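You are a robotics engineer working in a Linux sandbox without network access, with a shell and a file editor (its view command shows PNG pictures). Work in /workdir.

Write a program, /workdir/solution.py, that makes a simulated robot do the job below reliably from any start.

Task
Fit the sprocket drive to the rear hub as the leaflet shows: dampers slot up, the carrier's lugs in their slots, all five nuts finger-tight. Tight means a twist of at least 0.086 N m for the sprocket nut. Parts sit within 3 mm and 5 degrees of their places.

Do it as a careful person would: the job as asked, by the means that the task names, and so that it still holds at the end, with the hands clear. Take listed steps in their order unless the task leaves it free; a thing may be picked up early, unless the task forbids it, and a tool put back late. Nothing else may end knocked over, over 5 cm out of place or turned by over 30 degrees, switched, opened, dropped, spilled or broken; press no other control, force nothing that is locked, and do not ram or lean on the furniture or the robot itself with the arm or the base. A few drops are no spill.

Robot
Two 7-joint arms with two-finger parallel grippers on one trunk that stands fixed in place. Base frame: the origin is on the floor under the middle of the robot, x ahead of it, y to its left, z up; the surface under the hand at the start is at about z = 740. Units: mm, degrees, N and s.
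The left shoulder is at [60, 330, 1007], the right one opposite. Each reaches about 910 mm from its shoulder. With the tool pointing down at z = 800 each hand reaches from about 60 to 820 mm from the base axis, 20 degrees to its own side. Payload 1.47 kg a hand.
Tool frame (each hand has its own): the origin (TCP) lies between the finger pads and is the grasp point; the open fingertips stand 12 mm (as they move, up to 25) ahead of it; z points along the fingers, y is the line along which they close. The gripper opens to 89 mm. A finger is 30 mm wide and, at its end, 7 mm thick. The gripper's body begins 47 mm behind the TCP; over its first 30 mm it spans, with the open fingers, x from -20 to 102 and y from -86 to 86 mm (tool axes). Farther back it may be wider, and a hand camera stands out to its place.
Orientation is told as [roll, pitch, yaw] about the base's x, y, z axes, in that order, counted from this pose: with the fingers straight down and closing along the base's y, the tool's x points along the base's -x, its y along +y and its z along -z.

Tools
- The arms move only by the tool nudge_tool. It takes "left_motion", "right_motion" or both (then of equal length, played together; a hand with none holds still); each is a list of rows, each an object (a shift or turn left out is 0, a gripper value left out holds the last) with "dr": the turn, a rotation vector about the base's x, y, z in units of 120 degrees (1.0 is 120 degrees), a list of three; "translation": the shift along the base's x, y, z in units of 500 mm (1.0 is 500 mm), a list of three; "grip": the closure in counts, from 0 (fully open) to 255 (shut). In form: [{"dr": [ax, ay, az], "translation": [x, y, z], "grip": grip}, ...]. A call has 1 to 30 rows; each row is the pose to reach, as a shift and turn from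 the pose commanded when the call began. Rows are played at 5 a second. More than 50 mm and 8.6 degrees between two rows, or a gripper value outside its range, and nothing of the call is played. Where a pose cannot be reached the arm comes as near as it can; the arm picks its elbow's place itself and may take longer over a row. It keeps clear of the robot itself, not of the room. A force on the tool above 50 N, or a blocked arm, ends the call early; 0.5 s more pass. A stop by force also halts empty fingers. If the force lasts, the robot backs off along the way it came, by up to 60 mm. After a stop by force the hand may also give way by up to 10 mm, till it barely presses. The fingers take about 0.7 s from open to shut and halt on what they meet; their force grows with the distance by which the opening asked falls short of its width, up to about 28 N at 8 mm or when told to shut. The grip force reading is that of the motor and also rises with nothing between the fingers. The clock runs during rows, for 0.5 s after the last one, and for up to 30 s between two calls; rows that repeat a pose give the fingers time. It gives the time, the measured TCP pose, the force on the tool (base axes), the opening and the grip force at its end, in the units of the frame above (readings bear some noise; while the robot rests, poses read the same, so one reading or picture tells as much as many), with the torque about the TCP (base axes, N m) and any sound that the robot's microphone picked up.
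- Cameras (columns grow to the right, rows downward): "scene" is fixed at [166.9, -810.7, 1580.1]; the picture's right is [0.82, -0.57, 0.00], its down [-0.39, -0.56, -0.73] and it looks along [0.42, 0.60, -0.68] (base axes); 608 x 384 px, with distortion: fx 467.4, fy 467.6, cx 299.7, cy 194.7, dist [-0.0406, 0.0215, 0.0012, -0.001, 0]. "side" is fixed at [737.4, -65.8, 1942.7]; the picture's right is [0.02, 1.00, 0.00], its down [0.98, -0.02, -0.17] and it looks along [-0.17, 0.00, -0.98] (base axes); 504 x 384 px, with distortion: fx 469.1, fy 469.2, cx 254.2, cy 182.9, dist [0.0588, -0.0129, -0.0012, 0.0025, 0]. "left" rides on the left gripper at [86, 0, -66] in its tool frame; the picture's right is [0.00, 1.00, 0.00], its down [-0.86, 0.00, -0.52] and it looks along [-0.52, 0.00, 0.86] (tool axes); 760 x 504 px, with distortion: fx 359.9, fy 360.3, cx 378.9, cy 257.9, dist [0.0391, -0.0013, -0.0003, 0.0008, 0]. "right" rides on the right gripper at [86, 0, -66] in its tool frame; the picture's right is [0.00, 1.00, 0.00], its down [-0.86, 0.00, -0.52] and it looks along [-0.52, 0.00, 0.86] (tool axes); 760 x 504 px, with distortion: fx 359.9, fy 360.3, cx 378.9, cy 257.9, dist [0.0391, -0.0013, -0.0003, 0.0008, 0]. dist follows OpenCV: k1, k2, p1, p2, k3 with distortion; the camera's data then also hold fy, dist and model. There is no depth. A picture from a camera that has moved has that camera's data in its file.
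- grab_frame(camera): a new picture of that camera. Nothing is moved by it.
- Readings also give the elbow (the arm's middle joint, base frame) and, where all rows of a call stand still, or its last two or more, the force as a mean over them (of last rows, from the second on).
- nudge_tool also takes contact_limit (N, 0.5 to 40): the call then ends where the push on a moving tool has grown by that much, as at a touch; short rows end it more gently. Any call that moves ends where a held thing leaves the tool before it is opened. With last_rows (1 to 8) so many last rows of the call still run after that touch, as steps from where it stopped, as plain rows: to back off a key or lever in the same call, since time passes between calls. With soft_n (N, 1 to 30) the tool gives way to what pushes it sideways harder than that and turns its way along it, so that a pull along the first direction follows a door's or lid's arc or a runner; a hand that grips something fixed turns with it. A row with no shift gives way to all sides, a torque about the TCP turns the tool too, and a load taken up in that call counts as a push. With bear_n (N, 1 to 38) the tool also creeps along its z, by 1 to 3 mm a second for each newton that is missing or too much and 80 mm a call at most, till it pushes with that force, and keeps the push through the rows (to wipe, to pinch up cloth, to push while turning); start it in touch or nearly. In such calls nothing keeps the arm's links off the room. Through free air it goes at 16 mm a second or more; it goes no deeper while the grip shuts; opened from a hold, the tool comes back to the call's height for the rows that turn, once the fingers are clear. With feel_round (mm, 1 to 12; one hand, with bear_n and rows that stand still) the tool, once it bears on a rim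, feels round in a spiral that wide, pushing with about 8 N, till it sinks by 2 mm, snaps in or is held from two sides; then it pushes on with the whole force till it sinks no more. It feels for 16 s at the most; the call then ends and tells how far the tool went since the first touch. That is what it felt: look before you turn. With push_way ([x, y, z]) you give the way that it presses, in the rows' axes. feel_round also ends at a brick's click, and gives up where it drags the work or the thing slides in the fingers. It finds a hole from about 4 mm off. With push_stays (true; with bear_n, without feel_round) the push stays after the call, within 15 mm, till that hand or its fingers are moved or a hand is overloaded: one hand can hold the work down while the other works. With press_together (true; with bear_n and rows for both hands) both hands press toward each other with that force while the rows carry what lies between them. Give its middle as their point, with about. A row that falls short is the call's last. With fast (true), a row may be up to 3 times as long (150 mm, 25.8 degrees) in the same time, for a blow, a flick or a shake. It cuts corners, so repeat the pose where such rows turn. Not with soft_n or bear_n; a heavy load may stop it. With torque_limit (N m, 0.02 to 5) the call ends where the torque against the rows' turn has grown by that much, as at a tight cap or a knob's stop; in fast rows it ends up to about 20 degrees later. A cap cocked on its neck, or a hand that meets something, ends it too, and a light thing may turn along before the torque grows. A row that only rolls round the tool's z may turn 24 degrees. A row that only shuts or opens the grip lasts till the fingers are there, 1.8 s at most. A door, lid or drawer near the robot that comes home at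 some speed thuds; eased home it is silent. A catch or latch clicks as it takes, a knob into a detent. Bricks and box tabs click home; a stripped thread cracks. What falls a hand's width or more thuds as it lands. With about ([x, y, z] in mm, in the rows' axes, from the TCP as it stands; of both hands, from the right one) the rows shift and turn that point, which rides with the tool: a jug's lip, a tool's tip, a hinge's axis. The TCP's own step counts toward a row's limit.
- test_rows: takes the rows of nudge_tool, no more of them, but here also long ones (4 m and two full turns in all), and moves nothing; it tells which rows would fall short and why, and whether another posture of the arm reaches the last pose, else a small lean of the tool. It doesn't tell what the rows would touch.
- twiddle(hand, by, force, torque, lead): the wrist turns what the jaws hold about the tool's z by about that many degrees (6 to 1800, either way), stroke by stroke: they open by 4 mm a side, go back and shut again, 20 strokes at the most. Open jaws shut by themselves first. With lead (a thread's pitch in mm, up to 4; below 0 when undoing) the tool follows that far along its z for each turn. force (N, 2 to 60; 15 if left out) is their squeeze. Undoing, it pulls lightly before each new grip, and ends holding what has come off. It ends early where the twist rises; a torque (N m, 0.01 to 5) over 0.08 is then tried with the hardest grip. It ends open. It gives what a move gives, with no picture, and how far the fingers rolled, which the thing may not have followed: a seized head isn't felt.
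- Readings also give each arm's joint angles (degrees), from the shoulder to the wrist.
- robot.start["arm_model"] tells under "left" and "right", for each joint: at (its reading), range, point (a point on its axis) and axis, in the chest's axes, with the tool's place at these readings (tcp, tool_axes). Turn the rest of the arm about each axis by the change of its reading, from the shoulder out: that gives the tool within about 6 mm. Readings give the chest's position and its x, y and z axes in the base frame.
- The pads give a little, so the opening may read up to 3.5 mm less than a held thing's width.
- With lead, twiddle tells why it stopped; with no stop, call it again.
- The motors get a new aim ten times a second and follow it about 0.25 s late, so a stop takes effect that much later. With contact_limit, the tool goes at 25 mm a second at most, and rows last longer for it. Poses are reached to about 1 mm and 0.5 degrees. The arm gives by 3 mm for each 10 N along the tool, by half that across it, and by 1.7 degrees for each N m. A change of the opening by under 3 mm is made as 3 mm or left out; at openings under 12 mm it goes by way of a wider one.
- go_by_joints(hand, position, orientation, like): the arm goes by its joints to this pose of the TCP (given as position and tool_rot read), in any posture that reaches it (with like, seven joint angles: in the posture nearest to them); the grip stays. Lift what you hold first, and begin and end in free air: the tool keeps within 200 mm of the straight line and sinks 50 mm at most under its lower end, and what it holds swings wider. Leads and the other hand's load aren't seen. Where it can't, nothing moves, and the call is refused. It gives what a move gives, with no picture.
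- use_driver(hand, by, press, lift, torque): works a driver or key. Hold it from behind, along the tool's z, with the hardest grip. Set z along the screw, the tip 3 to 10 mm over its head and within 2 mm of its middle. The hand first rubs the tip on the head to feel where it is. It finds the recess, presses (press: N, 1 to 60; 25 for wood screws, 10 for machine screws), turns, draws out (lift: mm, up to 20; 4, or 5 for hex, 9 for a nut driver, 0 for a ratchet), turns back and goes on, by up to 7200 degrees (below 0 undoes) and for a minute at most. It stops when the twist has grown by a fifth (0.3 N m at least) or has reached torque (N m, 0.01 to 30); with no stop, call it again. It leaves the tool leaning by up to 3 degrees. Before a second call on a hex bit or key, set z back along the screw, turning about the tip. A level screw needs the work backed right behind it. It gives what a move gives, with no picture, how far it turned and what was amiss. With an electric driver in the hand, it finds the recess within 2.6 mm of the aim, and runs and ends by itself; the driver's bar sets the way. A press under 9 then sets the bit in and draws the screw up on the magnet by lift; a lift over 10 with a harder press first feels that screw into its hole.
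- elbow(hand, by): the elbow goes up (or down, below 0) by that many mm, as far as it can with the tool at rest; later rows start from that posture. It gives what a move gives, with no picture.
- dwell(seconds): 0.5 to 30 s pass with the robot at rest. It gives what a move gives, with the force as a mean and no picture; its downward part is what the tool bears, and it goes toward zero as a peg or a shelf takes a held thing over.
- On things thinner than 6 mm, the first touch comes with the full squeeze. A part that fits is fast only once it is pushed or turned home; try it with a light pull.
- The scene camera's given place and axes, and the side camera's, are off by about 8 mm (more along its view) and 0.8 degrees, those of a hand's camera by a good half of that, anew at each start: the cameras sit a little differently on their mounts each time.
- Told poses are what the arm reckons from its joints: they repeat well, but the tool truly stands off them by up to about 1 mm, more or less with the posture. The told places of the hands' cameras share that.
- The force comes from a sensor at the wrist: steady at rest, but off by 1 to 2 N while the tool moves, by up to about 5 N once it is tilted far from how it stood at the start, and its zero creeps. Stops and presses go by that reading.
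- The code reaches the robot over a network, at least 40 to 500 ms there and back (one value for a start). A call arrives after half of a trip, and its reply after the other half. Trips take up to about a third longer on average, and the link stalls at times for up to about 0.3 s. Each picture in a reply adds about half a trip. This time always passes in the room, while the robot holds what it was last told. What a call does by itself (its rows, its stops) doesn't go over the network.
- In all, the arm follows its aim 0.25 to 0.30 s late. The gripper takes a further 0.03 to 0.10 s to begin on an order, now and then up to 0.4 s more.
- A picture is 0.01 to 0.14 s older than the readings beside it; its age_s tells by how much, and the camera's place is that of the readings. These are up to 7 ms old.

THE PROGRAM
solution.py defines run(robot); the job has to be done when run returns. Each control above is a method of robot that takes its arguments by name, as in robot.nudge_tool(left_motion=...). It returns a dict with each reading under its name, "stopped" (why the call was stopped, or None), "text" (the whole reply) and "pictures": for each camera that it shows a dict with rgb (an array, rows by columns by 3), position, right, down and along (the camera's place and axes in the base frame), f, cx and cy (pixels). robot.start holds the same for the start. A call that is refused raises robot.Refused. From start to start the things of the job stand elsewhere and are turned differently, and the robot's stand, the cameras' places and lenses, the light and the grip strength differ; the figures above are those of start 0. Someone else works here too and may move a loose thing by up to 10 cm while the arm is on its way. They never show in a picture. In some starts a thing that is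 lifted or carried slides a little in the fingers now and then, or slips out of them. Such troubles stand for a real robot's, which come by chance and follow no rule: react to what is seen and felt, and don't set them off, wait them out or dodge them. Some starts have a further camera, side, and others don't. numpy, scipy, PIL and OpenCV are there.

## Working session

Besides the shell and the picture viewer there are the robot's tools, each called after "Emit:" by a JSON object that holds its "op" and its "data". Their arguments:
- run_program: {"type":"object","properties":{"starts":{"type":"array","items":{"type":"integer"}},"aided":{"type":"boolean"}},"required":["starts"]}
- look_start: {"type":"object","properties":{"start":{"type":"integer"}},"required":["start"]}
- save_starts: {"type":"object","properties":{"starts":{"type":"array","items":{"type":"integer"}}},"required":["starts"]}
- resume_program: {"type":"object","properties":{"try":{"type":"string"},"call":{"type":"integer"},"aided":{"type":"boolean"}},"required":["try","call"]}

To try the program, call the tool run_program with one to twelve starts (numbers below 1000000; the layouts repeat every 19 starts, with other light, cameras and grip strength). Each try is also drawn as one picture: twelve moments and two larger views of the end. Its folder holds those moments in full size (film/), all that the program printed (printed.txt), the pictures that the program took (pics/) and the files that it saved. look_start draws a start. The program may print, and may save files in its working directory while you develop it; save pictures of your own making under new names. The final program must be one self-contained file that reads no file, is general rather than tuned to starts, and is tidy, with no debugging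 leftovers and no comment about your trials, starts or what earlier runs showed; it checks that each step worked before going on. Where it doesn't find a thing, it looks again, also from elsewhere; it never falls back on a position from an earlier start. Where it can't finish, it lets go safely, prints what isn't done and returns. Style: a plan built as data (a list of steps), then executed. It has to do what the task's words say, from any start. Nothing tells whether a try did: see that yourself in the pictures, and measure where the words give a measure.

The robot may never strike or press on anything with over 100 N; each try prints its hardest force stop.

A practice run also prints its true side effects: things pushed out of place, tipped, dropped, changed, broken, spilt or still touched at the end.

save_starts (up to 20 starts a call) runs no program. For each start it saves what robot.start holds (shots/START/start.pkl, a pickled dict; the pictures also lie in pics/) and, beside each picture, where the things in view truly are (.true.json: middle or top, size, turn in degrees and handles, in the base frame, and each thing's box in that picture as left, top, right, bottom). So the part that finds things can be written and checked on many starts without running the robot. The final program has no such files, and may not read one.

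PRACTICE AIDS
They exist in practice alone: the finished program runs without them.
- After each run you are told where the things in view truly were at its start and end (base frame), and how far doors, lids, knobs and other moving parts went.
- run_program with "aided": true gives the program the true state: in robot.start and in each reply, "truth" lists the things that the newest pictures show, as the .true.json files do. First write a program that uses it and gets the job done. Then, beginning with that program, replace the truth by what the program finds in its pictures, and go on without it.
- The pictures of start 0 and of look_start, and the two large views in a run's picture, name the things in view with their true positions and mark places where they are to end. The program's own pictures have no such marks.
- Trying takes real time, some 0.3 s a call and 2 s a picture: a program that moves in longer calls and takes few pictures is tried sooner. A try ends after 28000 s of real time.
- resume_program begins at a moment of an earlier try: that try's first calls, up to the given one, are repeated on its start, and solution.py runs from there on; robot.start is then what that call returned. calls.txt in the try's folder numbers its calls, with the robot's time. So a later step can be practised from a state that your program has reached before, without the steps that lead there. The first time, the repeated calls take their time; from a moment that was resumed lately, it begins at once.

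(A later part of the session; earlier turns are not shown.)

```bash
cd /workdir && cat src/f_arms.py src/g_bench.py src/h_handling.py
```

```text
# ---------------------------------------------------------------- arms

WIDE_OPEN = 89.0
TRAVEL_Z = 985.0
FULL_STRETCH = 719.0
WRIST_LENGTH = 258.0
HARDEST_PUSH = 42.0
POSTURE = [-85, 45, 70, 115, -45, 70, 0]


class Setback(Exception):
    """A step did not go as planned."""


class Loss(Setback):
    """A part is no longer where it was held or put."""

    def __init__(self, part):
        super().__init__(f"the {part.kind.name} got away")
        self.part = part


class Arm:
    """One arm: its readings, its commanded pose, its moves, its camera and the part that it holds."""

    def __init__(self, robot, name, readings):
        self.robot, self.name, self.readings = robot, name, readings
        self.side = 1 if name == "left" else -1
        self.shoulder = np.array(readings["chest position"]) + [60.0, 330.0 * self.side, 0.0]
        self.mount = pose([86.5, 0, -65.5], axes=turn([0, -31.1, 0]) @ turn([0, 0, 90]))
        self.bias = np.zeros(3)     # what makes both arms agree on the hub's place
        self.aim = self.tool
        self.held = None            # a Part whose frame is given in the tool's
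        self.grasp = None
        self.parked = False

    def read(self, what):
        return np.array(self.readings[f"{self.name}_{what}"], float)

    @property
    def tool(self):
        axes = Rotation.from_euler("xyz", self.read("tool_rot"), degrees=True).as_matrix()
        return pose(self.read("position") + self.bias, axes=axes @ FINGERS_DOWN)

    @property
    def opening(self):
        return float(self.read("opening"))

    def call(self, control, **arguments):
        reply = getattr(self.robot, control)(**arguments)
        self.readings.update(reply)
        self.parked = False
        return reply

    def look(self):
        picture = self.robot.grab_frame(camera=self.name)["pictures"][self.name]
        return View(picture, self.mount, self.tool, self.opening)

    def heading(self, point):
        way = point[:2] - self.shoulder[:2]
        return math.degrees(math.atan2(way[1], way[0]))

    def spin(self, tool, near=160.0):
        """The tool's yaw against the line from the shoulder: about the last joint's angle plus 180."""
        return near + wrap(self.side * (yaw_and_lean(tool)[0] - self.heading(tool[:3, 3])) - near)

    def upright(self, point, spin):
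        return hand_pose(point, self.heading(point) + self.side * spin)

    def wrist(self, tool):
        """The wrist's place, counted from the shoulder."""
        return apply(tool, -WRIST_LENGTH * UP) - self.shoulder

    def within_reach(self, tool):
        """The pose, drawn level toward the shoulder if it lies beyond the arm's stretch."""
        wrist = self.wrist(tool)
        share = math.sqrt(max(FULL_STRETCH ** 2 - wrist[2] ** 2, 1.0)) / length(wrist[:2])
        return moved(tool, np.r_[wrist[:2] * min(share - 1, 0), 0])

    def way(self, goals, step=40.0, swing=8.0):
        """Poses from the commanded one through the goals, turning the way that the wrist allows."""
        def state(tool, spin):
            return np.r_[tool[:3, 3], self.heading(tool[:3, 3]) + self.side * spin, yaw_and_lean(tool)[1]]

        spin = self.spin(self.aim, self.read("joint angles")[6] + 160)
        here, poses = state(self.aim, spin), []
        for goal in goals:
            close = self.spin(goal, spin)
            spin = close if abs(close - spin) < 20 else self.spin(goal)
            change = state(goal, spin) - here
            count = max(1, math.ceil(max(length(change[:3]) / step, length(change[3:]) / swing)))
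            for k in range(1, count + 1):
                at = here + change * k / count
                poses.append(self.within_reach(hand_pose(at[:3], at[3], at[4:])))
            here = here + change
        return poses

    def rows(self, poses):
        rows, rotation = [], ORIGIN
        for goal in poses:
            short = turn_between(self.aim, goal)
            rotation = min(short, short * (1 - 360 / max(length(short), 1e-6)), key=lambda r: length(r - rotation))
            rows.append({"translation": (offset(self.aim, goal)[:3] / 500).tolist(), "dr": (rotation / 120).tolist()})
        return rows

    def play(self, poses, opening=None, **options):
        """Plays the poses as rows; gives the reason if the robot stopped them."""
        poses, restarts = list(poses), 0
        while poses:
            count = next((i for i, p in enumerate(poses[:30]) if length(turn_between(self.aim, p)) > 170), 30)
            rows = self.rows(poses[:count])
            if opening is not None:
                rows[0]["grip"] = int(np.clip(round((WIDE_OPEN - opening) / 0.3515), 0, 255)) if opening else 255
            stopped = self.call("nudge_tool", **{f"{self.name}_motion": rows}, **options)["stopped"]
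            self.aim = self.tool if stopped else poses[:count][-1]
            if stopped:
                if self.held or restarts > 1 or "left the tool" not in stopped:
                    return stopped
                restarts += 1
                count = int(np.argmin([length(offset(self.aim, p)) for p in poses[:count]]))
            del poses[:count]
        return None

    def check_hold(self):
        if self.held and abs(self.opening - self.grasp.width) > 7:
            held, self.held = self.held, None
            raise Loss(Part(held.kind, self.tool @ held.frame))

    def go(self, *goals, step=40.0, opening=None):
        """Moves through free air and comes to rest at the last goal."""
        way = self.way(goals, step)
        stopped = self.play(way + 2 * way[-1:], opening)
        error = offset(self.aim, self.tool)
        share = 1.0 if length(error) > 1.1 else 0.25
        self.aim = moved(self.aim, share * error[:3], share * error[3:])
        self.check_hold()
        if stopped or length(error) > 10:
            raise Setback(f"the {self.name} hand did not arrive: {stopped or 'out of reach'}")

    def travel(self, goal, opening=None):
        """Goes up and across, to end over the goal."""
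        ends = [at_height(end, max(end[2, 3], TRAVEL_Z)) for end in (self.aim, goal)]
        if opening is not None and self.aim[2, 3] < TRAVEL_Z - 30:
            self.go(ends[0])
        self.go(*ends, step=28 if self.held else 42, opening=opening)

    def park(self):
        """Takes the hand out of the other's way, and the arm into a posture far from its joints' ends."""
        if not self.parked:
            place = np.array([400.0, 560.0 * self.side, 1100.0])
            self.play(self.way([at_height(self.aim, max(self.aim[2, 3], TRAVEL_Z)), hand_pose(place, 180)]))
            self.call("go_by_joints", hand=self.name, position=place.tolist(), orientation=[0, 0, 180], like=POSTURE)
            self.aim, self.parked = self.tool, True

    def can_follow(self, *goals):
        """Whether the arm, from its present posture, reaches each goal from above."""
        overs = [at_height(goal, TRAVEL_Z) for goal in goals]
        way = self.way([stop for over, goal in zip(overs, goals) for stop in (over, goal, over)][:-1], 250, 45)
        return "fall short" not in self.robot.test_rows(**{f"{self.name}_motion": self.rows(way)})["text"]

    def touch(self, goal, limit, step=3.0):
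        """Sinks to the goal; true if the hand met something on the way."""
        stopped = self.play(self.way([goal], step), contact_limit=limit)
        if stopped and apart(goal, self.tool) < 1.5:
            self.aim = at_height(goal, self.tool[2, 3])
        self.check_hold()
        return bool(stopped)

    def load(self):
        return np.r_[self.read("force"), self.read("moment")]

    def press(self, unloaded, force, z, hardest=HARDEST_PUSH):
        """Pushes down, giving way sideways, and harder while the tool is above z; true if it got there."""
        stalls = 0
        for _ in range(40):
            push = self.load() - unloaded
            stalls = stalls + 1 if push[2] > hardest - 3 else 0
            if stalls > 3 or (self.tool[2, 3] < z and push[2] > force):
                break
            sink = min(3.0, 0.5 * (hardest - push[2]))
            if self.play([moved(self.aim, [0.2 * push[0], 0.2 * push[1], -sink], np.clip(2 * push[3:], -1, 1))]):
                break
        reached = self.tool
        self.play(self.way([reached], step=3))
        return reached[2, 3] < z

    def grip(self, opening):
        self.play([self.aim], opening)
        return self.opening

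    def let_go(self, opening, lift=45.0):
        self.held = None
        self.grip(opening)
        self.go(raised(self.aim, lift), step=10)

    def screw(self, by, lead, torque):
        """Turns what lies between the fingers; gives the reason if that stopped early."""
        stopped = self.call("twiddle", hand=self.name, by=by, lead=lead, torque=torque)["stopped"]
        self.aim = self.tool
        return stopped or ""



# ---------------------------------------------------------------- what stands where

PLATE_TOP = TABLE_Z + 12


@lru_cache
def hand_boxes(opening):
    """The hand as boxes that run backward: least and most x, half width, front, and a margin for each."""
    y, tip = opening / 2, tip_length(opening)
    return np.array([(-15.5, 15.5, y + 7.6, tip, 1.5), (-15.5, 15.5, y + 13, tip - 12.7, 1.5),     # fingers
                     (-20, 20, y + 25, -12, 4), (-20, 20, y + 40, -24, 4), (-21, 21, 70, -35, 6),  # their links
                     (-27, 27, 60, -77, 6), (-59, 40, 50, -82, 8),                                 # body
                     (0, 104, 25, -48, 4), (0, 114, 25, -62, 6)])                                  # camera


def clearance(tool, opening, points):
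    """The distance from the hand to the nearest of the points."""
    back, ahead, half_width, front, _ = hand_boxes(opening).T[:, :, None]
    x, y, z = apply(inverse(tool), points).T
    gaps = np.maximum([np.maximum(back - x, x - ahead), np.abs(y) - half_width, z - front], 0)
    to_wrist = math.sqrt((x * x + y * y + (z + WRIST_LENGTH) ** 2).min(initial=1e6)) - 85
    return min(math.sqrt((gaps ** 2).sum(axis=0).min(initial=1e4)), to_wrist)


def underside(tool, opening):
    """The highest level ground that the hand stays clear of."""
    back, ahead, half_width, front, margin = hand_boxes(opening).T
    x, y, z, height = tool[2]
    return height + (np.minimum(back * x, ahead * x) - half_width * abs(y) + front * z - margin).min()


def within(points, frame, distance):
    return points[np.linalg.norm(points[:, :2] - frame[:2, 3], axis=1) < distance]


class Bench:
    """The hub with what is mounted on it, the loose parts, and whatever else the hands must miss."""

    def __init__(self, hub, views):
        self.mounted, self.loose = [Part(HUB, hub)], []
        self.dropped = {}       # for each kind, where one of them last fell
        self.astray = set()     # the kinds of which one has to be looked for
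        self.update(views)
        bare = bare_table(views)
        self.room = CELL * ndimage.distance_transform_edt(bare)
        plate = repeated(line([97, -97, PLATE_TOP], [97, 97, PLATE_TOP], 4), (0, 90, 180, 270))[:, :3]
        self.fixtures = [self.leaflet(bare), plate + hub[:3, 3] * [1, 1, 0], apply(hub, arc(HUB.radius, -68)[:, :3])]

    @property
    def hub(self):
        return self.mounted[0].frame

    def on_hub(self, kind):
        return [part for part in self.mounted if part.kind is kind]

    def lying(self, kind):
        return [part for part in self.loose if part.kind is kind]

    def lacks(self, kind):
        return kind.count - len(self.on_hub(kind)) - len(self.lying(kind))

    def covers(self, without=None):
        return [part.cover for part in self.mounted if part.kind.big and part is not without]

    def lift(self, part):
        """Notes that a hand has the part; the rest that it lay on stays in the way."""
        self.loose.remove(part)
        if part.kind.rest and part.kind not in self.dropped:
            self.fixtures.append(apply(part.frame, arc(80, 0)[:, :3]))

    def lose(self, part):
        self.mounted = [other for other in self.mounted if other is not part]
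        self.dropped[part.kind] = part.frame
        self.astray.add(part.kind)

    def adopt(self, kind, seats, slack):
        """Counts a loose part as mounted if it lies that near to one of the seats."""
        for part, seat in itertools.product(self.lying(kind), seats):
            if length(offset(seat, part.frame)[:3]) < slack and length(turn_between(seat, part.frame)) < 18:
                self.loose.remove(part)
                self.mounted.append(Part(kind, part.frame if kind.big else seat))
                return True
        return False

    def leaflet(self, bare):
        """Points on the leaflet: the wide thing behind the hub, which leans back from its foot."""
        ahead, aside = (CELLS - self.hub[:2, 3]).transpose(2, 0, 1)
        covered = (~bare & (ahead > 120) & (np.abs(aside) < 400)).astype(np.uint8)
        covered = cv2.morphologyEx(covered, cv2.MORPH_OPEN, np.ones((9, 9), np.uint8))
        wide = cv2.morphologyEx(covered, cv2.MORPH_OPEN, np.ones((21, 131), np.uint8))
        depth = CELL * np.cumsum(covered & cv2.dilate(wide, np.ones((51, 25), np.uint8)), axis=0)
        depth = ndimage.maximum_filter(depth, (3, 21))[::3, ::5]
        face = (depth > 0) & (depth < 140)
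        return np.c_[CELLS[::3, ::5][face], TABLE_Z + 2 * depth[face]]

    def update(self, views, hidden=None):
        """Brings the loose parts up to date wherever the views show them; the hidden kind may lie anywhere."""
        for kind in LOOSE_KINDS:
            wanted, dropped = kind.count - len(self.on_hub(kind)), kind in self.dropped
            rest = [part for part in self.loose if part.kind is not kind]
            others = self.mounted + rest
            found = list(filter(None, (follow(part, views, others, dropped) for part in self.lying(kind))))
            if len(found) < wanted:
                clues = blobs(views, kind, dropped)
                if dropped and kind is hidden:
                    clues = clues[:8] + self.hiding_places(kind, views)
                found += find(kind, clues, views, others + found, wanted - len(found), dropped)
            self.loose = rest + found

    def reconsider(self, part, views):
        """Judges from close views whether a fallen part is really there, and which way up."""
        kind, ground = part.kind, at_height(pose(part.outline.mean(axis=0)), max(TABLE_Z, part.outline[:, 2].min()))
        clue = Clue(ground, part.score, kind.turned([inverse(ground) @ part.frame, *map(kind.tipped, kind.tilts)]), 12)
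        self.loose.remove(part)
        self.loose += find(kind, [clue], views, self.mounted + self.loose, 1, dropped=True)

    def hiding_places(self, kind, views):
        """Clues to where a fallen part may lie other than on the bare table."""
        parts, fall, poses = self.mounted + self.loose, self.dropped[kind], kind.turned(map(kind.tipped, kind.tilts))
        if kind is DAMPER:
< truncated lines 324-363 >
... or tool[2, 2] > -0.55:
        return math.inf
    extremes = max(0, stretch - 640, 310 - length(wrist[:2])) / 35
    return stretch / 150 + extremes ** 2 + ((spin - 150) / 90) ** 2 + max(0, across - 45) / 5


def effort(arm, frame, grasp, obstacles, least_room=2.0):
    """The strain of grasping at that pose, and more the nearer the hand comes to anything on its way down."""
    tool = frame @ grasp.tool
    cost, room = strain(arm, tool), 30.0
    if cost == math.inf or underside(tool, grasp.width) < TABLE_Z - 0.1:
        return math.inf
    lean = length(yaw_and_lean(tool)[1])
    near = within(obstacles, tool, 160 + 3 * lean)
    for lift in (0, 40, 80, 120):
        room = min(room, clearance(arm.within_reach(raised(tool, lift)), grasp.opening, near))
        if room < least_room:
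            return math.inf
    return cost + 60 / room + lean / 4


def ranked(moves):
    return sorted((move for move in moves if move.cost < math.inf), key=lambda move: move.cost)


def any_turn(frame):
    return [frame @ pose(yaw=yaw) for yaw in range(0, 360, 30)]


def any_grasps(part):
    """Grasps of a part in any pose: they lean about a nearly level line of closing, and miss its ground."""
    ground, height = part.outline[:, 2].min(), part.kind.shape.points[:, 2].max()
    for yaws, x, width, opening in part.kind.pinches:
        sides, tip = line([x, 0, 0], [x, 0, height], 1.0)[:, :3], tip_length(width)
        for yaw in yaws:
            middle = hand_pose([x, 0, height / 2], yaw)
            down = -(part.frame @ middle)[2, :3]
            plumb = math.degrees(math.atan2(down[0], down[2]))
            for lean in LEANS if abs(down[1]) < 0.5 else ():
                leaning = middle @ pose(axes=turn([0, plumb + lean, 0]))
                for aside, depth in itertools.product((0, 4, -4, 8, -8), (-1.5, 1, 3.5, 6)):
                    tool = leaning @ pose([aside, 0, depth - tip])
                    across, _, along = apply(inverse(tool), sides).T
                    held = np.sum((np.abs(across) < 13.5) & (along < tip - 1.5))
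                    if held >= 4 and underside(part.frame @ tool, width) > ground:
                        yield Grasp(tool, width, opening, 50 / held + abs(aside) / 8)


def pickups(arms, part, options, obstacles, least_room=0.5):
    """The ways to take the part, still without a goal."""
    return ranked(Move(grasp.cost + effort(arm, part.frame, grasp, obstacles, least_room), arm, part, grasp, None)
                  for grasp in options for arm in arms)


def direct_moves(arms, part, seats, obstacles, least_room):
    """The best few ways for one hand to bring the part to one of the seats."""
    def onward(move):
        return ranked(move._replace(cost=move.cost + strain(move.arm, seat @ move.grasp.tool), goal=seat)
                      for seat in seats)[:1]

    options = part.kind.grasps if tilt_of(part.frame) < (30 if part.kind.big else 8) else ()
    return ranked(move for pickup in pickups(arms, part, options, obstacles, least_room) for move in onward(pickup))[:3]


def landings(part):
    """(cost, pose) of the ways to set the part down; from a slight tilt it settles by itself."""
    kind = part.kind
    if tilt_of(part.frame) < 10:
        return [(0, pose())]
    return [(45 * rank + abs(tip) / 2, kind.tipped(tilt + tip)) for rank, tilt in enumerate(kind.tilts)
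            for tip in ((0, 12, -12) if tilt else (0, 15, -15, 30, -30, 40, -40))]


def relay_moves(arms, part, seats, bench):
    """Ways to put the part elsewhere on the table, so that it is easier to take or stands more upright."""
    kind, obstacles, tried = part.kind, bench.obstacles(part), []
    later, spots = bench.obstacles(part, sprocket_on=kind.round), bench.free_spots(kind, part.frame)

    def with_landing(move, cost, landing):
        drop = max(0.0, -underside(landing @ move.grasp.tool, move.grasp.width))
        steep = (landing @ move.grasp.tool)[2, 2] < -0.55
        return move._replace(cost=move.cost + cost + 4 * drop if drop < 12 and steep else math.inf,
                             goal=raised(landing, drop))

    @lru_cache(maxsize=None)
    def onward(index, yaw):
        moves = direct_moves(arms, Part(kind, spots[index] @ pose(yaw=yaw)), seats, later, least_room=12)
        return moves[0].cost if moves else math.inf

    def to_spot(move, index):
        for yaw in range(0, 360, 30):
            goal = spots[index] @ pose(yaw=yaw) @ move.goal
            cost = effort(move.arm, goal, move.grasp, obstacles)
            if cost < math.inf:
                crowd = len(within(obstacles, goal, 130)) ** 0.5
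                yield move._replace(cost=cost + (crowd if tilt_of(goal) > 45 else onward(index, yaw % kind.period)),
                                    goal=goal)

    ways = itertools.product(pickups(arms, part, kind.grasps if kind.big else any_grasps(part), obstacles),
                             landings(part))
    for move in ranked(with_landing(move, *landing) for move, landing in ways):
        if not any(move.arm is other.arm and length(turn_between(move.grasp.tool, other.grasp.tool)) < 20
                   and length(turn_between(move.goal, other.goal)) < 20 for other in tried):
            tried.append(move)
            goals = (ranked(to_spot(move, index))[:1] for index in range(len(spots)))
            yield from ranked(itertools.islice(itertools.chain.from_iterable(goals), 15))[:6:5]
        if len(tried) >= 12:
            return



# ---------------------------------------------------------------- looking, taking, carrying

ALL_SIDES = (40, 115, 190, 265)


class Handler:
    """Finds parts and moves them about, with one arm at a time."""

    def __init__(self, robot):
        readings = dict(robot.start)
        self.arms = [Arm(robot, name, readings) for name in HANDS]
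        self.bench = None
        self.source = None      # where the held part was taken from
        self.surveys = 0

    def use(self, arm):
        for other in self.arms:
            if other is not arm:
                other.park()
        self.arm = arm
        return arm

    def survey(self):
        """Views of the whole table with both hands, from other places each time."""
        shift = (0, 110, -90)[self.surveys % 3]
        self.surveys += 1
        views = []
        for arm in self.arms:
            self.use(arm).park()
            for x, y, lean in ((360, 480, 0), (500, 480, 15), (600, 480, 25), (600, 150, 25), (500, 150, 15),
                               (360, 150, 0)):
                arm.travel(hand_pose([x, arm.side * (y + shift), 1100], 180, [0, -lean, 0]), WIDE_OPEN)
                views.append(arm.look())
        return views

    def views_of(self, spot, spins=(70, 230), back=0.0):
        """Views of the spot from several sides, with the hand drawn that far back from over it."""
        arm, views = self.arm, []
        for spin in sorted(spins, reverse=bool(arm.spin(arm.aim) > 150)):
            arm.travel(at_height(arm.upright(spot[:3, 3], spin), TRAVEL_Z) @ pose([back, 0, -0.6 * back]), WIDE_OPEN)
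            views.append(arm.look())
        return views

    def close_views(self, spot):
        self.use(min(self.arms, key=lambda arm: length(spot[:3, 3] - arm.shoulder)))
        return self.views_of(spot, (70, 170, 265), back=70)

    def views_round_hub(self):
        views = []
        for arm in reversed(self.arms):
            self.use(arm)
            views += self.views_of(self.bench.hub, ALL_SIDES, back=70)
        return views

    def look_for(self, kind):
        """Looks for a missing part: where it fell, all over the table, and at last on and about the hub."""
        bench, views, looks = self.bench, [], [self.survey, self.views_round_hub]
        if kind in bench.astray:
            looks.insert(0, lambda: self.close_views(bench.dropped[kind]))
        for look in looks:
            known = bench.lying(kind)
            views += look()
            bench.update(views, hidden=kind if look is looks[-1] else None)
            for part in bench.lying(kind):
                if kind in bench.dropped and all(part.distance(other) > 5 for other in known):
                    bench.reconsider(part, self.close_views(part.frame))
            if not bench.lacks(kind):
                break
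        bench.astray.discard(kind)

    def approach(self, part, options, height):
        """Brings the hand that does it most easily over a mounted part; gives it, and its pose at the part."""
        move = ranked(Move(grasp.cost + strain(arm, part.frame @ grasp.tool) + 4 * (arm is not self.arm),
                           arm, part, grasp, None) for arm in self.arms for grasp in options)[0]
        arm, tool = self.use(move.arm), part.frame @ move.grasp.tool
        arm.travel(tool, move.grasp.opening)
        arm.go(raised(tool, height))
        return arm, tool

    def can_do(self, move):
        arm = self.use(move.arm)
        tools = [frame @ move.grasp.tool for frame in (move.part.frame, move.goal)]
        if not arm.parked and arm.can_follow(*tools):
            return True
        arm.park()
        return arm.can_follow(*tools)

    def pick(self, moves):
        """Takes a part by the first of moves() that can be done, after a look from above; gives that move."""
        seen = None
        for _ in range(10):
            move = next(filter(self.can_do, moves()), None)
            if move is None:
                return None
            arm, tool = move.arm, move.part.frame @ move.grasp.tool
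            if seen is not None and apart(seen, move.part.frame) < 15 and self.take(move):
                return move
            seen = move.part.frame
            arm.travel(hand_pose(tool[:3, 3], yaw_and_lean(tool)[0]), WIDE_OPEN)
            self.bench.update([arm.look()])
        raise Setback("no part stayed where it was seen")

    def take(self, move):
        """Grips the part after a last look from close by; false if it is not there."""
        arm, part, grasp, shape = move.arm, move.part, move.grasp, move.part.kind.shape
        tool = part.frame @ grasp.tool
        arm.travel(tool, grasp.opening)
        if clearance(tool, grasp.opening, self.bench.obstacles(part)) < 10 and arm.touch(raised(tool, 35), 8, step=5):
            raise Setback(f"something is in the way to the {part.kind.name}")
        arm.go(raised(tool, 35))
        view, covers = arm.look(), self.bench.covers()
        starts = search(shape, [part.frame], [view], grid((3, 0.5), (3, 0.5), (0, 1)), covers)
        frame, fit = best_fit(shape, starts, [view], LYING, covers)
        frame = frame if fit > 0.4 and view.steepness(frame[:3, 3]) > 0.6 else part.frame
        tool = frame @ grasp.tool
        if fit > 0.2:
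            arm.touch(tool, limit=6, step=5)
        if arm.tool[2, 3] > tool[2, 3] + 2.5 or abs(arm.grip(0) - grasp.width) > 3.5:
            self.bench.loose.remove(part)
            arm.let_go(grasp.opening)
            if part.kind in self.bench.dropped:
                raise Loss(part)
            return False
        in_hand = inverse(grasp.tool)
        in_hand[[0, 2], 3] = (inverse(arm.tool) @ frame)[[0, 2], 3]
        arm.held, arm.grasp, self.source = Part(part.kind, in_hand), grasp, frame
        self.bench.lift(part)
        arm.go(raised(arm.aim, 15), step=5)
        return True

    def route(self, goal):
        """Level stops on the way to the goal: the hand turns before it is over the hub, and goes round the axle."""
        arm, hub = self.arm, self.bench.hub
        goal = at_height(goal, arm.aim[2, 3])
        if apart(goal, hub) > HUB.radius or apart(arm.aim, hub) < HUB.radius:
            return [goal]
        back = offset(goal, arm.aim)[:3] / apart(goal, arm.aim)
        stops = [moved(goal, min(230, apart(goal, arm.aim)) * back)]
        aside, to_axle = np.cross(UP, back), offset(goal, hub)[:3] * [1, 1, 0]
        if not arm.held.kind.big and to_axle @ back > 15:
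            stops.append(moved(goal, to_axle - math.copysign(56, to_axle @ aside) * aside))
        return [moved(stop, rotation=(arm.heading(stop[:3, 3]) - arm.heading(goal[:3, 3])) * UP)
                for stop in stops] + [goal]

    def carry(self, goal):
        """Takes the held part to the tool's goal, no higher than it must, so that a slip does little harm."""
        arm, held, bench = self.arm, self.arm.held, self.bench
        unseen = sum(map(bench.lacks, LOOSE_KINDS)) - 1
        obstacles, floor = bench.obstacles(), TABLE_Z + (22 if unseen else 2)

        def clear_height(tool):
            near, outline = within(obstacles, tool, 400), apply(tool, held.outline)
            ground = near[KDTree(outline[:, :2]).query(near[:, :2])[0] < 15, 2].max(initial=floor)
            tool = raised(tool, 12 - min(outline[:, 2].min() - ground, underside(tool, arm.grasp.width) - floor))
            while tool[2, 3] < TRAVEL_Z and clearance(arm.within_reach(tool), arm.grasp.width, near) < 10:
                tool = raised(tool, 10)
            return tool[2, 3]

        way = [arm.aim, *arm.way(self.route(goal), step=28, swing=7.9)]
        heights = ndimage.maximum_filter1d([clear_height(tool) for tool in way], 3)
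        heights = np.minimum(np.maximum.accumulate(heights), np.maximum.accumulate(heights[::-1])[::-1])
        arm.go(*map(at_height, way, heights), goal, step=30)

    def put_down(self, spot):
        arm, part = self.arm, Part(self.arm.held.kind, spot)
        tool = spot @ inverse(arm.held.frame)
        self.carry(raised(tool, 12))
        arm.touch(raised(tool, -2), limit=4)
        if part.kind in self.bench.dropped:
            self.bench.lose(part)
        else:
            self.bench.loose.append(part)
        arm.let_go(arm.grasp.opening)

    def fetch(self, kind, seats, slack=2.5):
        """Gets a part into a hand and gives the seat for it; None if one has fallen that near into a seat."""
        bench = self.bench

        def moves():
            parts = sorted(bench.lying(kind), key=lambda part: apart(part.frame, self.arm.aim))
            parts = [part for part in parts if part.frame[2, 3] > bench.hub[2, 3] + DAMPER_SEAT - 3] or parts
            for room, part in itertools.product((10, 4), parts):
                yield from direct_moves(self.arms, part, seats, bench.obstacles(part), room)
            for part in parts:
                yield from relay_moves(self.arms, part, seats, bench)

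        for _ in range(6):
            if kind in bench.astray:
                self.look_for(kind)
            if bench.adopt(kind, seats, slack):
                return None
            move = self.pick(moves)
            if move is None:
                self.look_for(kind)
                raise Setback(f"no {kind.name} lay where a hand can take it")
            if any(move.goal is seat for seat in seats):
                return move.goal
            self.put_down(move.goal)
        raise Setback(f"the {kind.name} did not come to lie so that it can be mounted")
```

```bash
cd /workdir && cat src/a_geometry.py src/b_shapes.py src/c_parts.py; cat dev/logwrap.py dev/inject.py
```

```text
import copy
import itertools
import math
from collections import namedtuple
from dataclasses import dataclass
from functools import cached_property, lru_cache

import cv2
import numpy as np
from scipy import ndimage
from scipy.spatial import KDTree
from scipy.spatial.transform import Rotation

HANDS = ("left", "right")
TABLE_Z = 740.0
UP = np.array([0.0, 0.0, 1.0])
ORIGIN = np.zeros(3)
FINGERS_DOWN = np.diag([-1.0, 1.0, -1.0])
FIFTHS = 72.0 * np.arange(5)

POCKET_RADIUS = 47.5
STUD_RADIUS = 55.0
DAMPER_SEAT, CARRIER_SEAT = -21.7, -15.8                    # undersides, from the hub's rim
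SPROCKET_SEAT, NUT_SEAT, CARRIER_TOP = 23.8, 30.8, 40.8     # from the ends of the carrier's lugs
THREAD_PITCH = 1.5
NUT_TORQUE = 0.14


# ---------------------------------------------------------------- poses (4 x 4)

def turn(vector):
    return Rotation.from_rotvec(np.asarray(vector, float), degrees=True).as_matrix()


def turn_between(a, b):
    """The rotation vector, in degrees, that takes pose a's axes to pose b's."""
    return Rotation.from_matrix(b[:3, :3] @ a[:3, :3].T).as_rotvec(degrees=True)


def offset(a, b):
    """The shift and the turn from pose a to pose b."""
    return np.r_[b[:3, 3] - a[:3, 3], turn_between(a, b)]


def pose(at=(0, 0, 0), yaw=0.0, axes=None):
    result = np.eye(4)
    c, s = math.cos(math.radians(yaw)), math.sin(math.radians(yaw))
    result[:3, :3] = [[c, -s, 0], [s, c, 0], [0, 0, 1]] if axes is None else axes
    result[:3, 3] = at
    return result


def inverse(frame):
    return pose(-frame[:3, 3] @ frame[:3, :3], axes=frame[:3, :3].T)


def apply(frame, points):
    return np.asarray(points, float) @ frame[:3, :3].T + frame[:3, 3]


def moved(frame, shift=(0, 0, 0), rotation=None):
    """The pose shifted, and turned about its own origin, in the outer axes."""
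    axes = frame[:3, :3] if rotation is None else turn(rotation) @ frame[:3, :3]
    return pose(frame[:3, 3] + shift, axes=axes)


def raised(frame, height):
    return moved(frame, height * UP)


def at_height(frame, z):
    return raised(frame, z - frame[2, 3])


def hand_pose(at, yaw, lean=(0, 0, 0)):
    return pose(at, axes=turn(lean) @ turn(yaw * UP) @ FINGERS_DOWN)


def yaw_and_lean(tool):
    axis = np.cross(UP, -tool[:3, 2])
    lean = axis / max(length(axis), 1e-9) * math.degrees(math.atan2(length(axis), -tool[2, 2]))
    return yaw_of(turn(-lean) @ tool[:3, :3] @ FINGERS_DOWN), lean


def yaw_of(frame):
    return math.degrees(math.atan2(frame[1, 0], frame[0, 0]))


def tilt_of(frame):
    return math.degrees(math.acos(np.clip(frame[2, 2], -1, 1)))


def wrap(angle, period=360.0):
    return (angle + period / 2) % period - period / 2


def polar(radius, angle, z=0.0):
    a = np.radians(angle)
    return np.stack(np.broadcast_arrays(radius * np.cos(a), radius * np.sin(a), z), -1).astype(float)


def length(vector):
    return float(np.linalg.norm(vector))


def apart(a, b):
    """The level distance between two poses."""
    return length(a[:2, 3] - b[:2, 3])


# ---------------------------------------------------------------- shapes of the parts

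def arc(radius, z, start=0.0, end=360.0, centre=(0, 0, 0), spacing=2.5):
    count = max(2, round(math.radians(end - start) * radius / spacing))
    angles = start + (end - start) * (np.arange(count) + 0.5) / count
    return np.hstack([polar(radius, angles, z) + centre, polar(1.0, angles + 90)])


def line(a, b, spacing=2.0):
    a, b = np.asarray(a, float), np.asarray(b, float)
    count = max(2, round(length(b - a) / spacing))
    points = a + np.outer((np.arange(count) + 0.5) / count, b - a)
    return np.hstack([points, np.tile((b - a) / length(b - a), (count, 1))])


def repeated(curve, angles):
    return np.vstack([(curve.reshape(-1, 3) @ turn(a * UP).T).reshape(-1, 6) for a in angles])


def folded(points, period, phase=0.0):
    """Radius, and the coordinates in the nearest of the sectors that repeat round z."""
    radius = np.hypot(points[..., 0], points[..., 1])
    angle = np.radians(wrap(np.degrees(np.arctan2(points[..., 1], points[..., 0])) - phase, period))
    return radius, radius * np.cos(angle), np.abs(radius * np.sin(angle)), points[..., 2]


class Shape:
    """A part's edges (points with tangents), its upright cylinders and its solid."""

    STEPS = np.r_[1.2, 2.0, np.arange(3.0, 30, 2.0), np.arange(30.0, 150, 5.0)]

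    def __init__(self, curves, posts, solid):
        self.curves, self.posts, self.solid = curves, posts, solid
        self.points = np.vstack([ORIGIN, np.vstack(curves)[::2, :3]])
        self.extent = np.linalg.norm(self.points, axis=1).max() + 20

    def edges(self, eye):
        """All edges, with the cylinders' outlines as they appear from the eye."""
        curves = list(self.curves)
        for centre, radius, low, high in self.posts:
            way = (eye - centre)[:2]
            heading = math.degrees(math.atan2(way[1], way[0]))
            spread = math.degrees(math.acos(min(1.0, radius / max(length(way), 1e-6))))
            for side in (-spread, spread):
                foot = centre + polar(radius, heading + side)
                curves.append(line(foot + low * UP, foot + high * UP))
        return np.vstack(curves)

    def hides(self, points, eye):
        """Which of the points lie behind the solid."""
        rays = eye - points
        rays /= np.linalg.norm(rays, axis=1, keepdims=True)
        nearest = -np.sum(points * rays, axis=1)
        chord = self.extent ** 2 - np.sum(points ** 2, axis=1) + nearest ** 2
        hidden = chord > 0
        if hidden.any():
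            steps = np.maximum(0, nearest[hidden] - np.sqrt(chord[hidden]))[:, None] + self.STEPS
            hidden[hidden] = self.solid(points[hidden, None] + steps[..., None] * rays[hidden, None]).any(axis=1)
        return hidden


def mirrored(*curves):
    return [np.vstack([curve, curve * [1, -1, 1, 1, -1, 1]]) for curve in curves]


def tip_length(opening):
    """How far the fingertips stand ahead of the TCP; they swing on 55 mm links."""
    return math.sqrt(55.0 ** 2 - (opening / 2 - 9.5) ** 2) - 30.4


@lru_cache
def finger_shape(opening, margin=-1.0):
    """Both fingers in the tool's frame, their solid grown by the margin."""
    y, z = opening / 2, tip_length(opening) - 1.5

    def solid(p):
        out, back = np.abs(p[..., 1]) - y, z - p[..., 2]
        thickness = np.where(back > 12.7 - margin, 13 + np.maximum(0, back - 30), 7.6)
        return (np.abs(p[..., 0]) < 15 + margin) & (out > -margin) & (back > -margin) & (out < thickness + margin)

    return Shape(mirrored(line([15.3, y + 1, z], [15.3, y + 6.6, z], 1),
                          line([15.3, y + 7.6, z - 1], [15.3, y + 7.6, z - 10.7]),
                          line([15.3, y + 8.6, z - 12.7], [15.3, y + 11.9, z - 12.7], 1),
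                          line([15.3, y + 12.9, z - 13.7], [15.3, y + 12.9, z - 30]),
                          line([12, y, z], [-12, y, z]),
                          line([-14, y, z - 2], [-14, y, z - 25])), [], solid)


def hub_shape():
    """The origin lies on the axle, level with the rim; x runs along a rib."""
    def solid(p):
        r, _, y, z = folded(p, 72)
        walls = (r < 29) | ((r > 66.3) & (r < 71.7)) | ((y < 2.3) & (r < 70))
        return z < np.select([r < 8.1, walls, r < 70, r < 87], [45.7, -1.8, -24, -27.3], -np.inf)

    rib = mirrored(line([32, 1.5, -0.3], [64, 1.5, -0.3], 3), line([32, 3.1, -2], [64, 3.1, -2], 3))
    ribs = repeated(np.vstack(rib), FIFTHS)
    return Shape([arc(71.7, 0), arc(66.1, 0), arc(29, -0.3), ribs, arc(87.9, -26.1), arc(5.5, 48.1, spacing=1.5)],
                 [(ORIGIN, 8.3, 5, 40)], solid)


def damper_shape():
    """The origin lies under the slot's middle; x runs along the slot, to the round side."""
    axle = np.array([-POCKET_RADIUS, 0, 0])

    def solid(p):
        x, y, z = p[..., 0] + POCKET_RADIUS, np.abs(p[..., 1]), p[..., 2]
        wedges = (x > 30.8) & (y > 6.2) & (x * x + y * y < 62.6 ** 2) & (y < 0.735 * x - 5.2) & (z < 20.1)
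        return (z > 0.3) & (wedges | ((np.abs(x - 48) < 9.7) & (y < 7) & (z < 3.7)))

    curves = [line([x, 0, z], [x, 5, z], 0.7) for x in (-9.5, 10.5) for z in (0, 4)]     # the web under the slot
    curves += [line([-17, 5.9, 0], [-9.5, 5.9, 0]), line([10.5, 5.9, 0], [15.1, 5.9, 0]),
               line([-17, 5.9, 20.4], [15.1, 5.9, 20.4])]
    for z, grown in ((0, 0.3), (20.4, 0)):
        corners = axle + [polar(62.9 + grown, 5.4, z), [30.5 - grown, 5.9, z],
                          [30.5 - grown, 17.6 + grown / 2, z], polar(62.9 + grown, 32.8 + grown, z)]
        curves += [line(*corners[1:3]), line(*corners[2:]), arc(62.9 + grown, z, 5.4, 32.8, axle, 2)]
    return Shape(mirrored(*curves, *[line(corner - 2 * UP, corner - 19 * UP) for corner in corners]), [], solid)


def carrier_shape():
    """The origin lies on the axis, level with the lugs' ends; x points to a lug, between two studs."""
    def solid(p):
        r, x, y, z = folded(p, 72, 36)
        return z < np.select([r < 8.8, r < 24.7, np.hypot(x - STUD_RADIUS, y) < 4.6, r < 70.5],
                             [0, 40.8 - np.maximum(0, r - 22), 39.3, 22.9], -np.inf)

    studs = polar(STUD_RADIUS, FIFTHS + 36)
    return Shape([arc(70.8, 23.3), arc(17.9, 41.2, spacing=1.5), arc(8.8, 41.2, spacing=1.5),
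                  np.vstack([arc(3.9, 40.7, centre=stud, spacing=1.5) for stud in studs])],
                 [(stud, 4.9, 25.3, 38.7) for stud in studs] + [(ORIGIN, 24.9, 25.3, 37)], solid)


def sprocket_shape():
    """The origin lies in the middle of the underside; x points through a window."""
    def solid(p):
        r, _, y, z = folded(p, 72, 36)
        return (z > 0) & (z < 6.6) & (r > 25.7) & (r < 99) & ~((r > 61.6) & (r < 85.9) & (y > 16.5))

    fifth = np.vstack([arc(61.9, 7, 15.7, 56.3), arc(85.6, 7, 11.3, 60.7),
                       *mirrored(line(polar(61.9, 15.7, 7), polar(85.6, 11.3, 7))),
                       arc(5.2, 7, centre=(STUD_RADIUS, 0, 0), spacing=1.5)])
    tooth = mirrored(line(polar(97, 2.9, 7), polar(103, 1.0, 7), 4))[0]
    return Shape([arc(25.4, 7), repeated(fifth, FIFTHS + 36), repeated(tooth, np.arange(4.5, 360, 9))], [], solid)


def nut_shape():
    """The origin lies in the middle of the flange's underside; x points to a flat."""
    def solid(p):
        r, x, _, z = folded(p, 60)
        return (r > 5.7) & (z > 0.2) & (((x < 8.2) & (z < 9.9)) | ((r < 10.6) & (z < 0.9)))

    corners = repeated(line([9.8, 0, 3], [9.8, 0, 9.5], 0.8), np.arange(30, 360, 60))
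    flats = repeated(line(polar(9.9, 0, 10.2), polar(9.9, 60, 10.2), 1.5), np.arange(30, 360, 60))
    return Shape([arc(10.9, 0.5, spacing=1), *(arc(5.4, z, spacing=1) for z in (0, 10.6)), flats, corners], [], solid)


def collar_shape():
    def solid(p):
        r, z = np.hypot(p[..., 0], p[..., 1]), p[..., 2]
        return (r > 9.1) & (r < 13.7) & (z > 0.3) & (z < 15.7)

    return Shape([arc(r, z, spacing=1.5) for r in (14, 8.8) for z in (0, 16)], [(ORIGIN, 14, 1, 15)], solid)


Grasp = namedtuple("Grasp", "tool width opening cost")      # tool: its pose in the part's frame
Pinch = namedtuple("Pinch", "yaws x width opening")         # opposite sides of a part, on which pads can bear


def grasps(yaws, tips, width, opening, radius=0.0, places=(0,), cost=0.0):
    """Grasps from above, with the fingertips at that height on the part."""
    return [Grasp(pose(yaw=place) @ hand_pose([radius, 0, tips + tip_length(width)], yaw), width, opening, cost)
            for place in places for yaw in yaws]


@dataclass(eq=False)
class Kind:
    name: str
    shape: Shape
    radius: float
    face: float             # the height of its widest face
    period: float = 72.0    # the turn after which it looks the same
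    rest: float = 0.0       # how far over the table it lies
    count: int = 1
    least_fit: float = 0.57
    tilts: tuple = (0,)     # the turns about its y in which it can come to rest, the handier first
    grasps: list = ()       # those by which it can be mounted
    pinches: list = ()      # for getting it out of a tight place, or turning it over

    @property
    def big(self):
        return self.radius > 50

    @property
    def round(self):
        return self.period <= 60

    def tipped(self, tilt):
        """Its pose when it stands over the origin, turned about its y."""
        frame = pose(axes=turn([0, tilt, 0]))
        x, _, z = apply(frame, self.shape.points).T
        return moved(frame, [-x.mean(), 0, -z.min()]) if tilt else frame

    def turned(self, poses):
        """The poses at every yaw about the origin that makes a difference."""
        return [pose(yaw=yaw) @ frame for frame in poses
                for yaw in np.arange(0, self.period if abs(frame[2, 2]) > 0.999 else 360, min(15, 300 / self.radius))]


HUB = Kind("hub", hub_shape(), radius=94, face=-28, rest=114.7, least_fit=0.45)
DAMPER = Kind("damper", damper_shape(), radius=35, face=18, period=360, count=5, least_fit=0.4, tilts=(0, -90, 90, 180),
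              grasps=grasps((90, -90), 15, 31.7, 48, radius=-0.8),
              pinches=[Pinch((90, -90), -0.8, 31.7, 44), Pinch((0, 180), 5.4, 67, 82)])
CARRIER = Kind("carrier", carrier_shape(), radius=71, face=22, grasps=grasps(range(0, 360, 36), 26, 50, 64))
SPROCKET = Kind("sprocket", sprocket_shape(), radius=104, face=6, rest=18,
                grasps=[*grasps((90, -90), -1.9, 37.2, 51, radius=40.8, places=FIFTHS),
                        *grasps((90, -90), 1.6, 37.2, 51, radius=40.8, places=FIFTHS, cost=20)])
NUT = Kind("nut", nut_shape(), radius=11, face=7, period=60, count=5, tilts=(0, 105, 180),
           grasps=grasps(range(30, 360, 60), 2.5, 19.6, 32), pinches=[Pinch(range(0, 360, 15), 0, 19.6, 30)])
COLLAR = Kind("collar", collar_shape(), radius=14, face=13, period=1, tilts=(0, 90),
              grasps=grasps(range(0, 360, 15), 4, 28, 40), pinches=[Pinch(range(0, 360, 15), 0, 28, 38)])
LOOSE_KINDS = (SPROCKET, CARRIER, DAMPER, NUT, COLLAR)


import pickle, time as _time, sys as _sys
def _r(x,n=1): return np.round(np.asarray(x,float),n).tolist()
class Logged:
    def __init__(s,r):
        s.r=r; s.start=r.start; s.Refused=r.Refused; s.last=dict(r.start); s.pics=[]; s.n=0; s.t0=_time.time(); s.h='left'
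    def __getattr__(s,name):
        def f(**k):
            s.n+=1
            r=getattr(s.r,name)(**k)
            if name=='grab_frame':
                h=k['camera']; p=dict(r['pictures'][h]); p['hand']=h; p['tag']='c%d'%s.n; p['call']=s.n; p['truth']=r.get('truth')
                p['state']={a:b for a,b in s.last.items() if a not in('pictures','text','arm_model','truth')}
                p['sum']=int(p.pop('rgb').astype(int).sum()); s.pics.append(p); print('  #%d pic %d %s'%(s.n,len(s.pics)-1,h))
            elif name=='test_rows':
                if 'every row' not in r['text']: print('  #%d test'%s.n,r['text'][:160])
            else:
                s.last.update(r); h=k.get('hand') or ('left' if 'left_motion' in k else 'right' if 'right_motion' in k else s.h); s.h=h
                extra=[l for l in r['text'].split('\n') if not l.startswith(('left','right','chest','time','stops so far'))]
                o={a:b for a,b in k.items() if 'motion' not in a and a!='hand'}
                print('  #%d'%s.n,h[0],name[:5],o or '','t',r['time'],r[h+'_position'],r[h+'_tool_rot'],'F',r[h+'_force'],'M',r[h+'_moment'],'o',r[h+'_opening'],r[h+'_finger_force'],'j',int(r[h+'_joint angles'][6]),' | '.join(extra).replace('the force on the tool changed by as much as was asked; the commanded pose now lies on the row\'s line, as far along as the tool got','touch'))
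            return r
        return f
_bf=best_fit
def best_fit(shape,starts,views,*a,**k):
    T,f=_bf(shape,starts,views,*a,**k); fr=_sys._getframe(1); who=fr.f_code.co_name
    if who in dir(Fitter):
        p=fr.f_locals.get('held') or fr.f_locals['part']
        print('  ~',who,[p.kind.name],'p%d'%(len(_L.pics)-1),_r(T[:3,3]),round(yaw_of(T),1),'d',_r(offset(p.frame,T)),'fit',round(f,2))
    return T,f
_take=Handler.take
def _tk(s,m):
    T=m.part.frame@m.grasp.tool; G=m.goal@m.grasp.tool
    print('  ~ move',m.arm.name,m.part.kind.name,_r(m.part.frame[:3,3],0),'tilt',round(tilt_of(m.part.frame)),'lean',round(length(yaw_and_lean(T)[1])),'w',m.grasp.width,'->',_r(m.goal[:3,3],0),'tilt',round(tilt_of(m.goal)),'lean',round(length(yaw_and_lean(G)[1])),'cost',round(m.cost))
    return _take(s,m)
Handler.take=_tk
_rec=Bench.reconsider
def _reconsider(s,p,views):
    n=len(s.loose); _rec(s,p,views); d=lambda p:(p.kind.name,_r(p.frame[:3,3],0),round(tilt_of(p.frame)),round(p.fit,2))
    print('  ~ bench p%d reconsider'%(len(_L.pics)-1),d(p),'->',d(s.loose[-1]) if len(s.loose)==n else None)
Bench.reconsider=_reconsider
_mx=mount_exactly
def mount_exactly(views,hub):
    m0=views[0].mount.copy(); T,f=_mx(views,hub); print('  ~ mount',_r(offset(m0,views[0].mount),2),'hub',_r(T[:3,3],2),round(yaw_of(T),2),'fit',round(f,2)); return T,f
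_upd=Bench.update
def _update(s,views,*a,**k):
    old=list(s.loose); _upd(s,views,*a,**k)
    diff=lambda A,B:[(p.kind.name,_r(p.frame[:3,3],0),round(tilt_of(p.frame)),round(p.fit,2)) for p in A if all(apart(p.frame,q.frame)>8 or p.kind is not q.kind for q in B)]
    if not hasattr(s,'room'): print('  ~ bench',''.join(str(len(s.lying(k))) for k in LOOSE_KINDS))
    elif diff(old,s.loose) or diff(s.loose,old): print('  ~ bench p%d gone'%(len(_L.pics)-1),diff(old,s.loose),'new',diff(s.loose,old))
Bench.update=_update
_att=attempt; _states={}
def _dump(F):
    P=lambda p:p and (p.kind.name,p.frame.copy())
    b=F.bench and {k:([P(p) for p in v] if k in('mounted','loose') else v.astype(np.uint8) if k=='room' else {a.name:c.copy() for a,c in v.items()} if k=='dropped' else [a.name for a in v] if k=='astray' else copy.deepcopy(v)) for k,v in vars(F.bench).items()}
    return dict(call=_L.n,bench=b,arm=F.arms.index(F.arm),arms=[dict(mount=a.mount.copy(),bias=a.bias.copy(),aim=a.aim.copy(),parked=a.parked) for a in F.arms])
def attempt(robot,fitter,step):
    i=[k for k,s in enumerate(_PLAN) if s is step]
    print('STEP',i,step.words,'call',_L.n,'t',_L.last['time'])
    if i: _states[_L.n]=dict(_dump(fitter),step=i[0],pic=len(_L.pics))
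    return _att(robot,fitter,step)
_run=run; _PLAN=list(PLAN)
def run(robot):
    global _L
    _L=L=Logged(robot)
    try: _run(L)
    finally:
        import gzip
        pickle.dump(L.pics,open('meta.pkl','wb')); f=gzip.open('states.pkl','wb'); pickle.dump(_states,f); f.close(); print('real',round(_time.time()-L.t0),'sim',L.last['time']); print(' '*2500)

# dev only: lets parts fall during carries
INJECT={'damper':.5}; STEPS=7; MOST=4
_rng=np.random.default_rng(); _n=[0]
_go0=Arm.go
def _go(s,*goals,step=40.,opening=None):
    if _sys._getframe(1).f_code.co_name=='carry' and goals[-1][2,3]>870 and _n[0]<MOST and _rng.random()<INJECT.get(s.held.kind.name,0):
        _n[0]+=1; way=s.way(goals,step); k=int(len(way)*_rng.uniform(.45,1.05))
        s.play(way[:max(0,k-2)]); s.check_hold(); s.play(way[max(0,k-2):k+1] or way[-1:],s.grasp.width+12); s.play([s.aim]*3); s.grip(0)
        print('  ~ bench p INJECT',s.held.kind.name,k,len(way),_r((s.tool@s.held.frame)[:3,3],0)); s.check_hold(); goals=goals[-1:]
    return _go0(s,*goals,step=step,opening=opening)
Arm.go=_go
PLAN[:]=PLAN[:STEPS]+PLAN[-1:]
```

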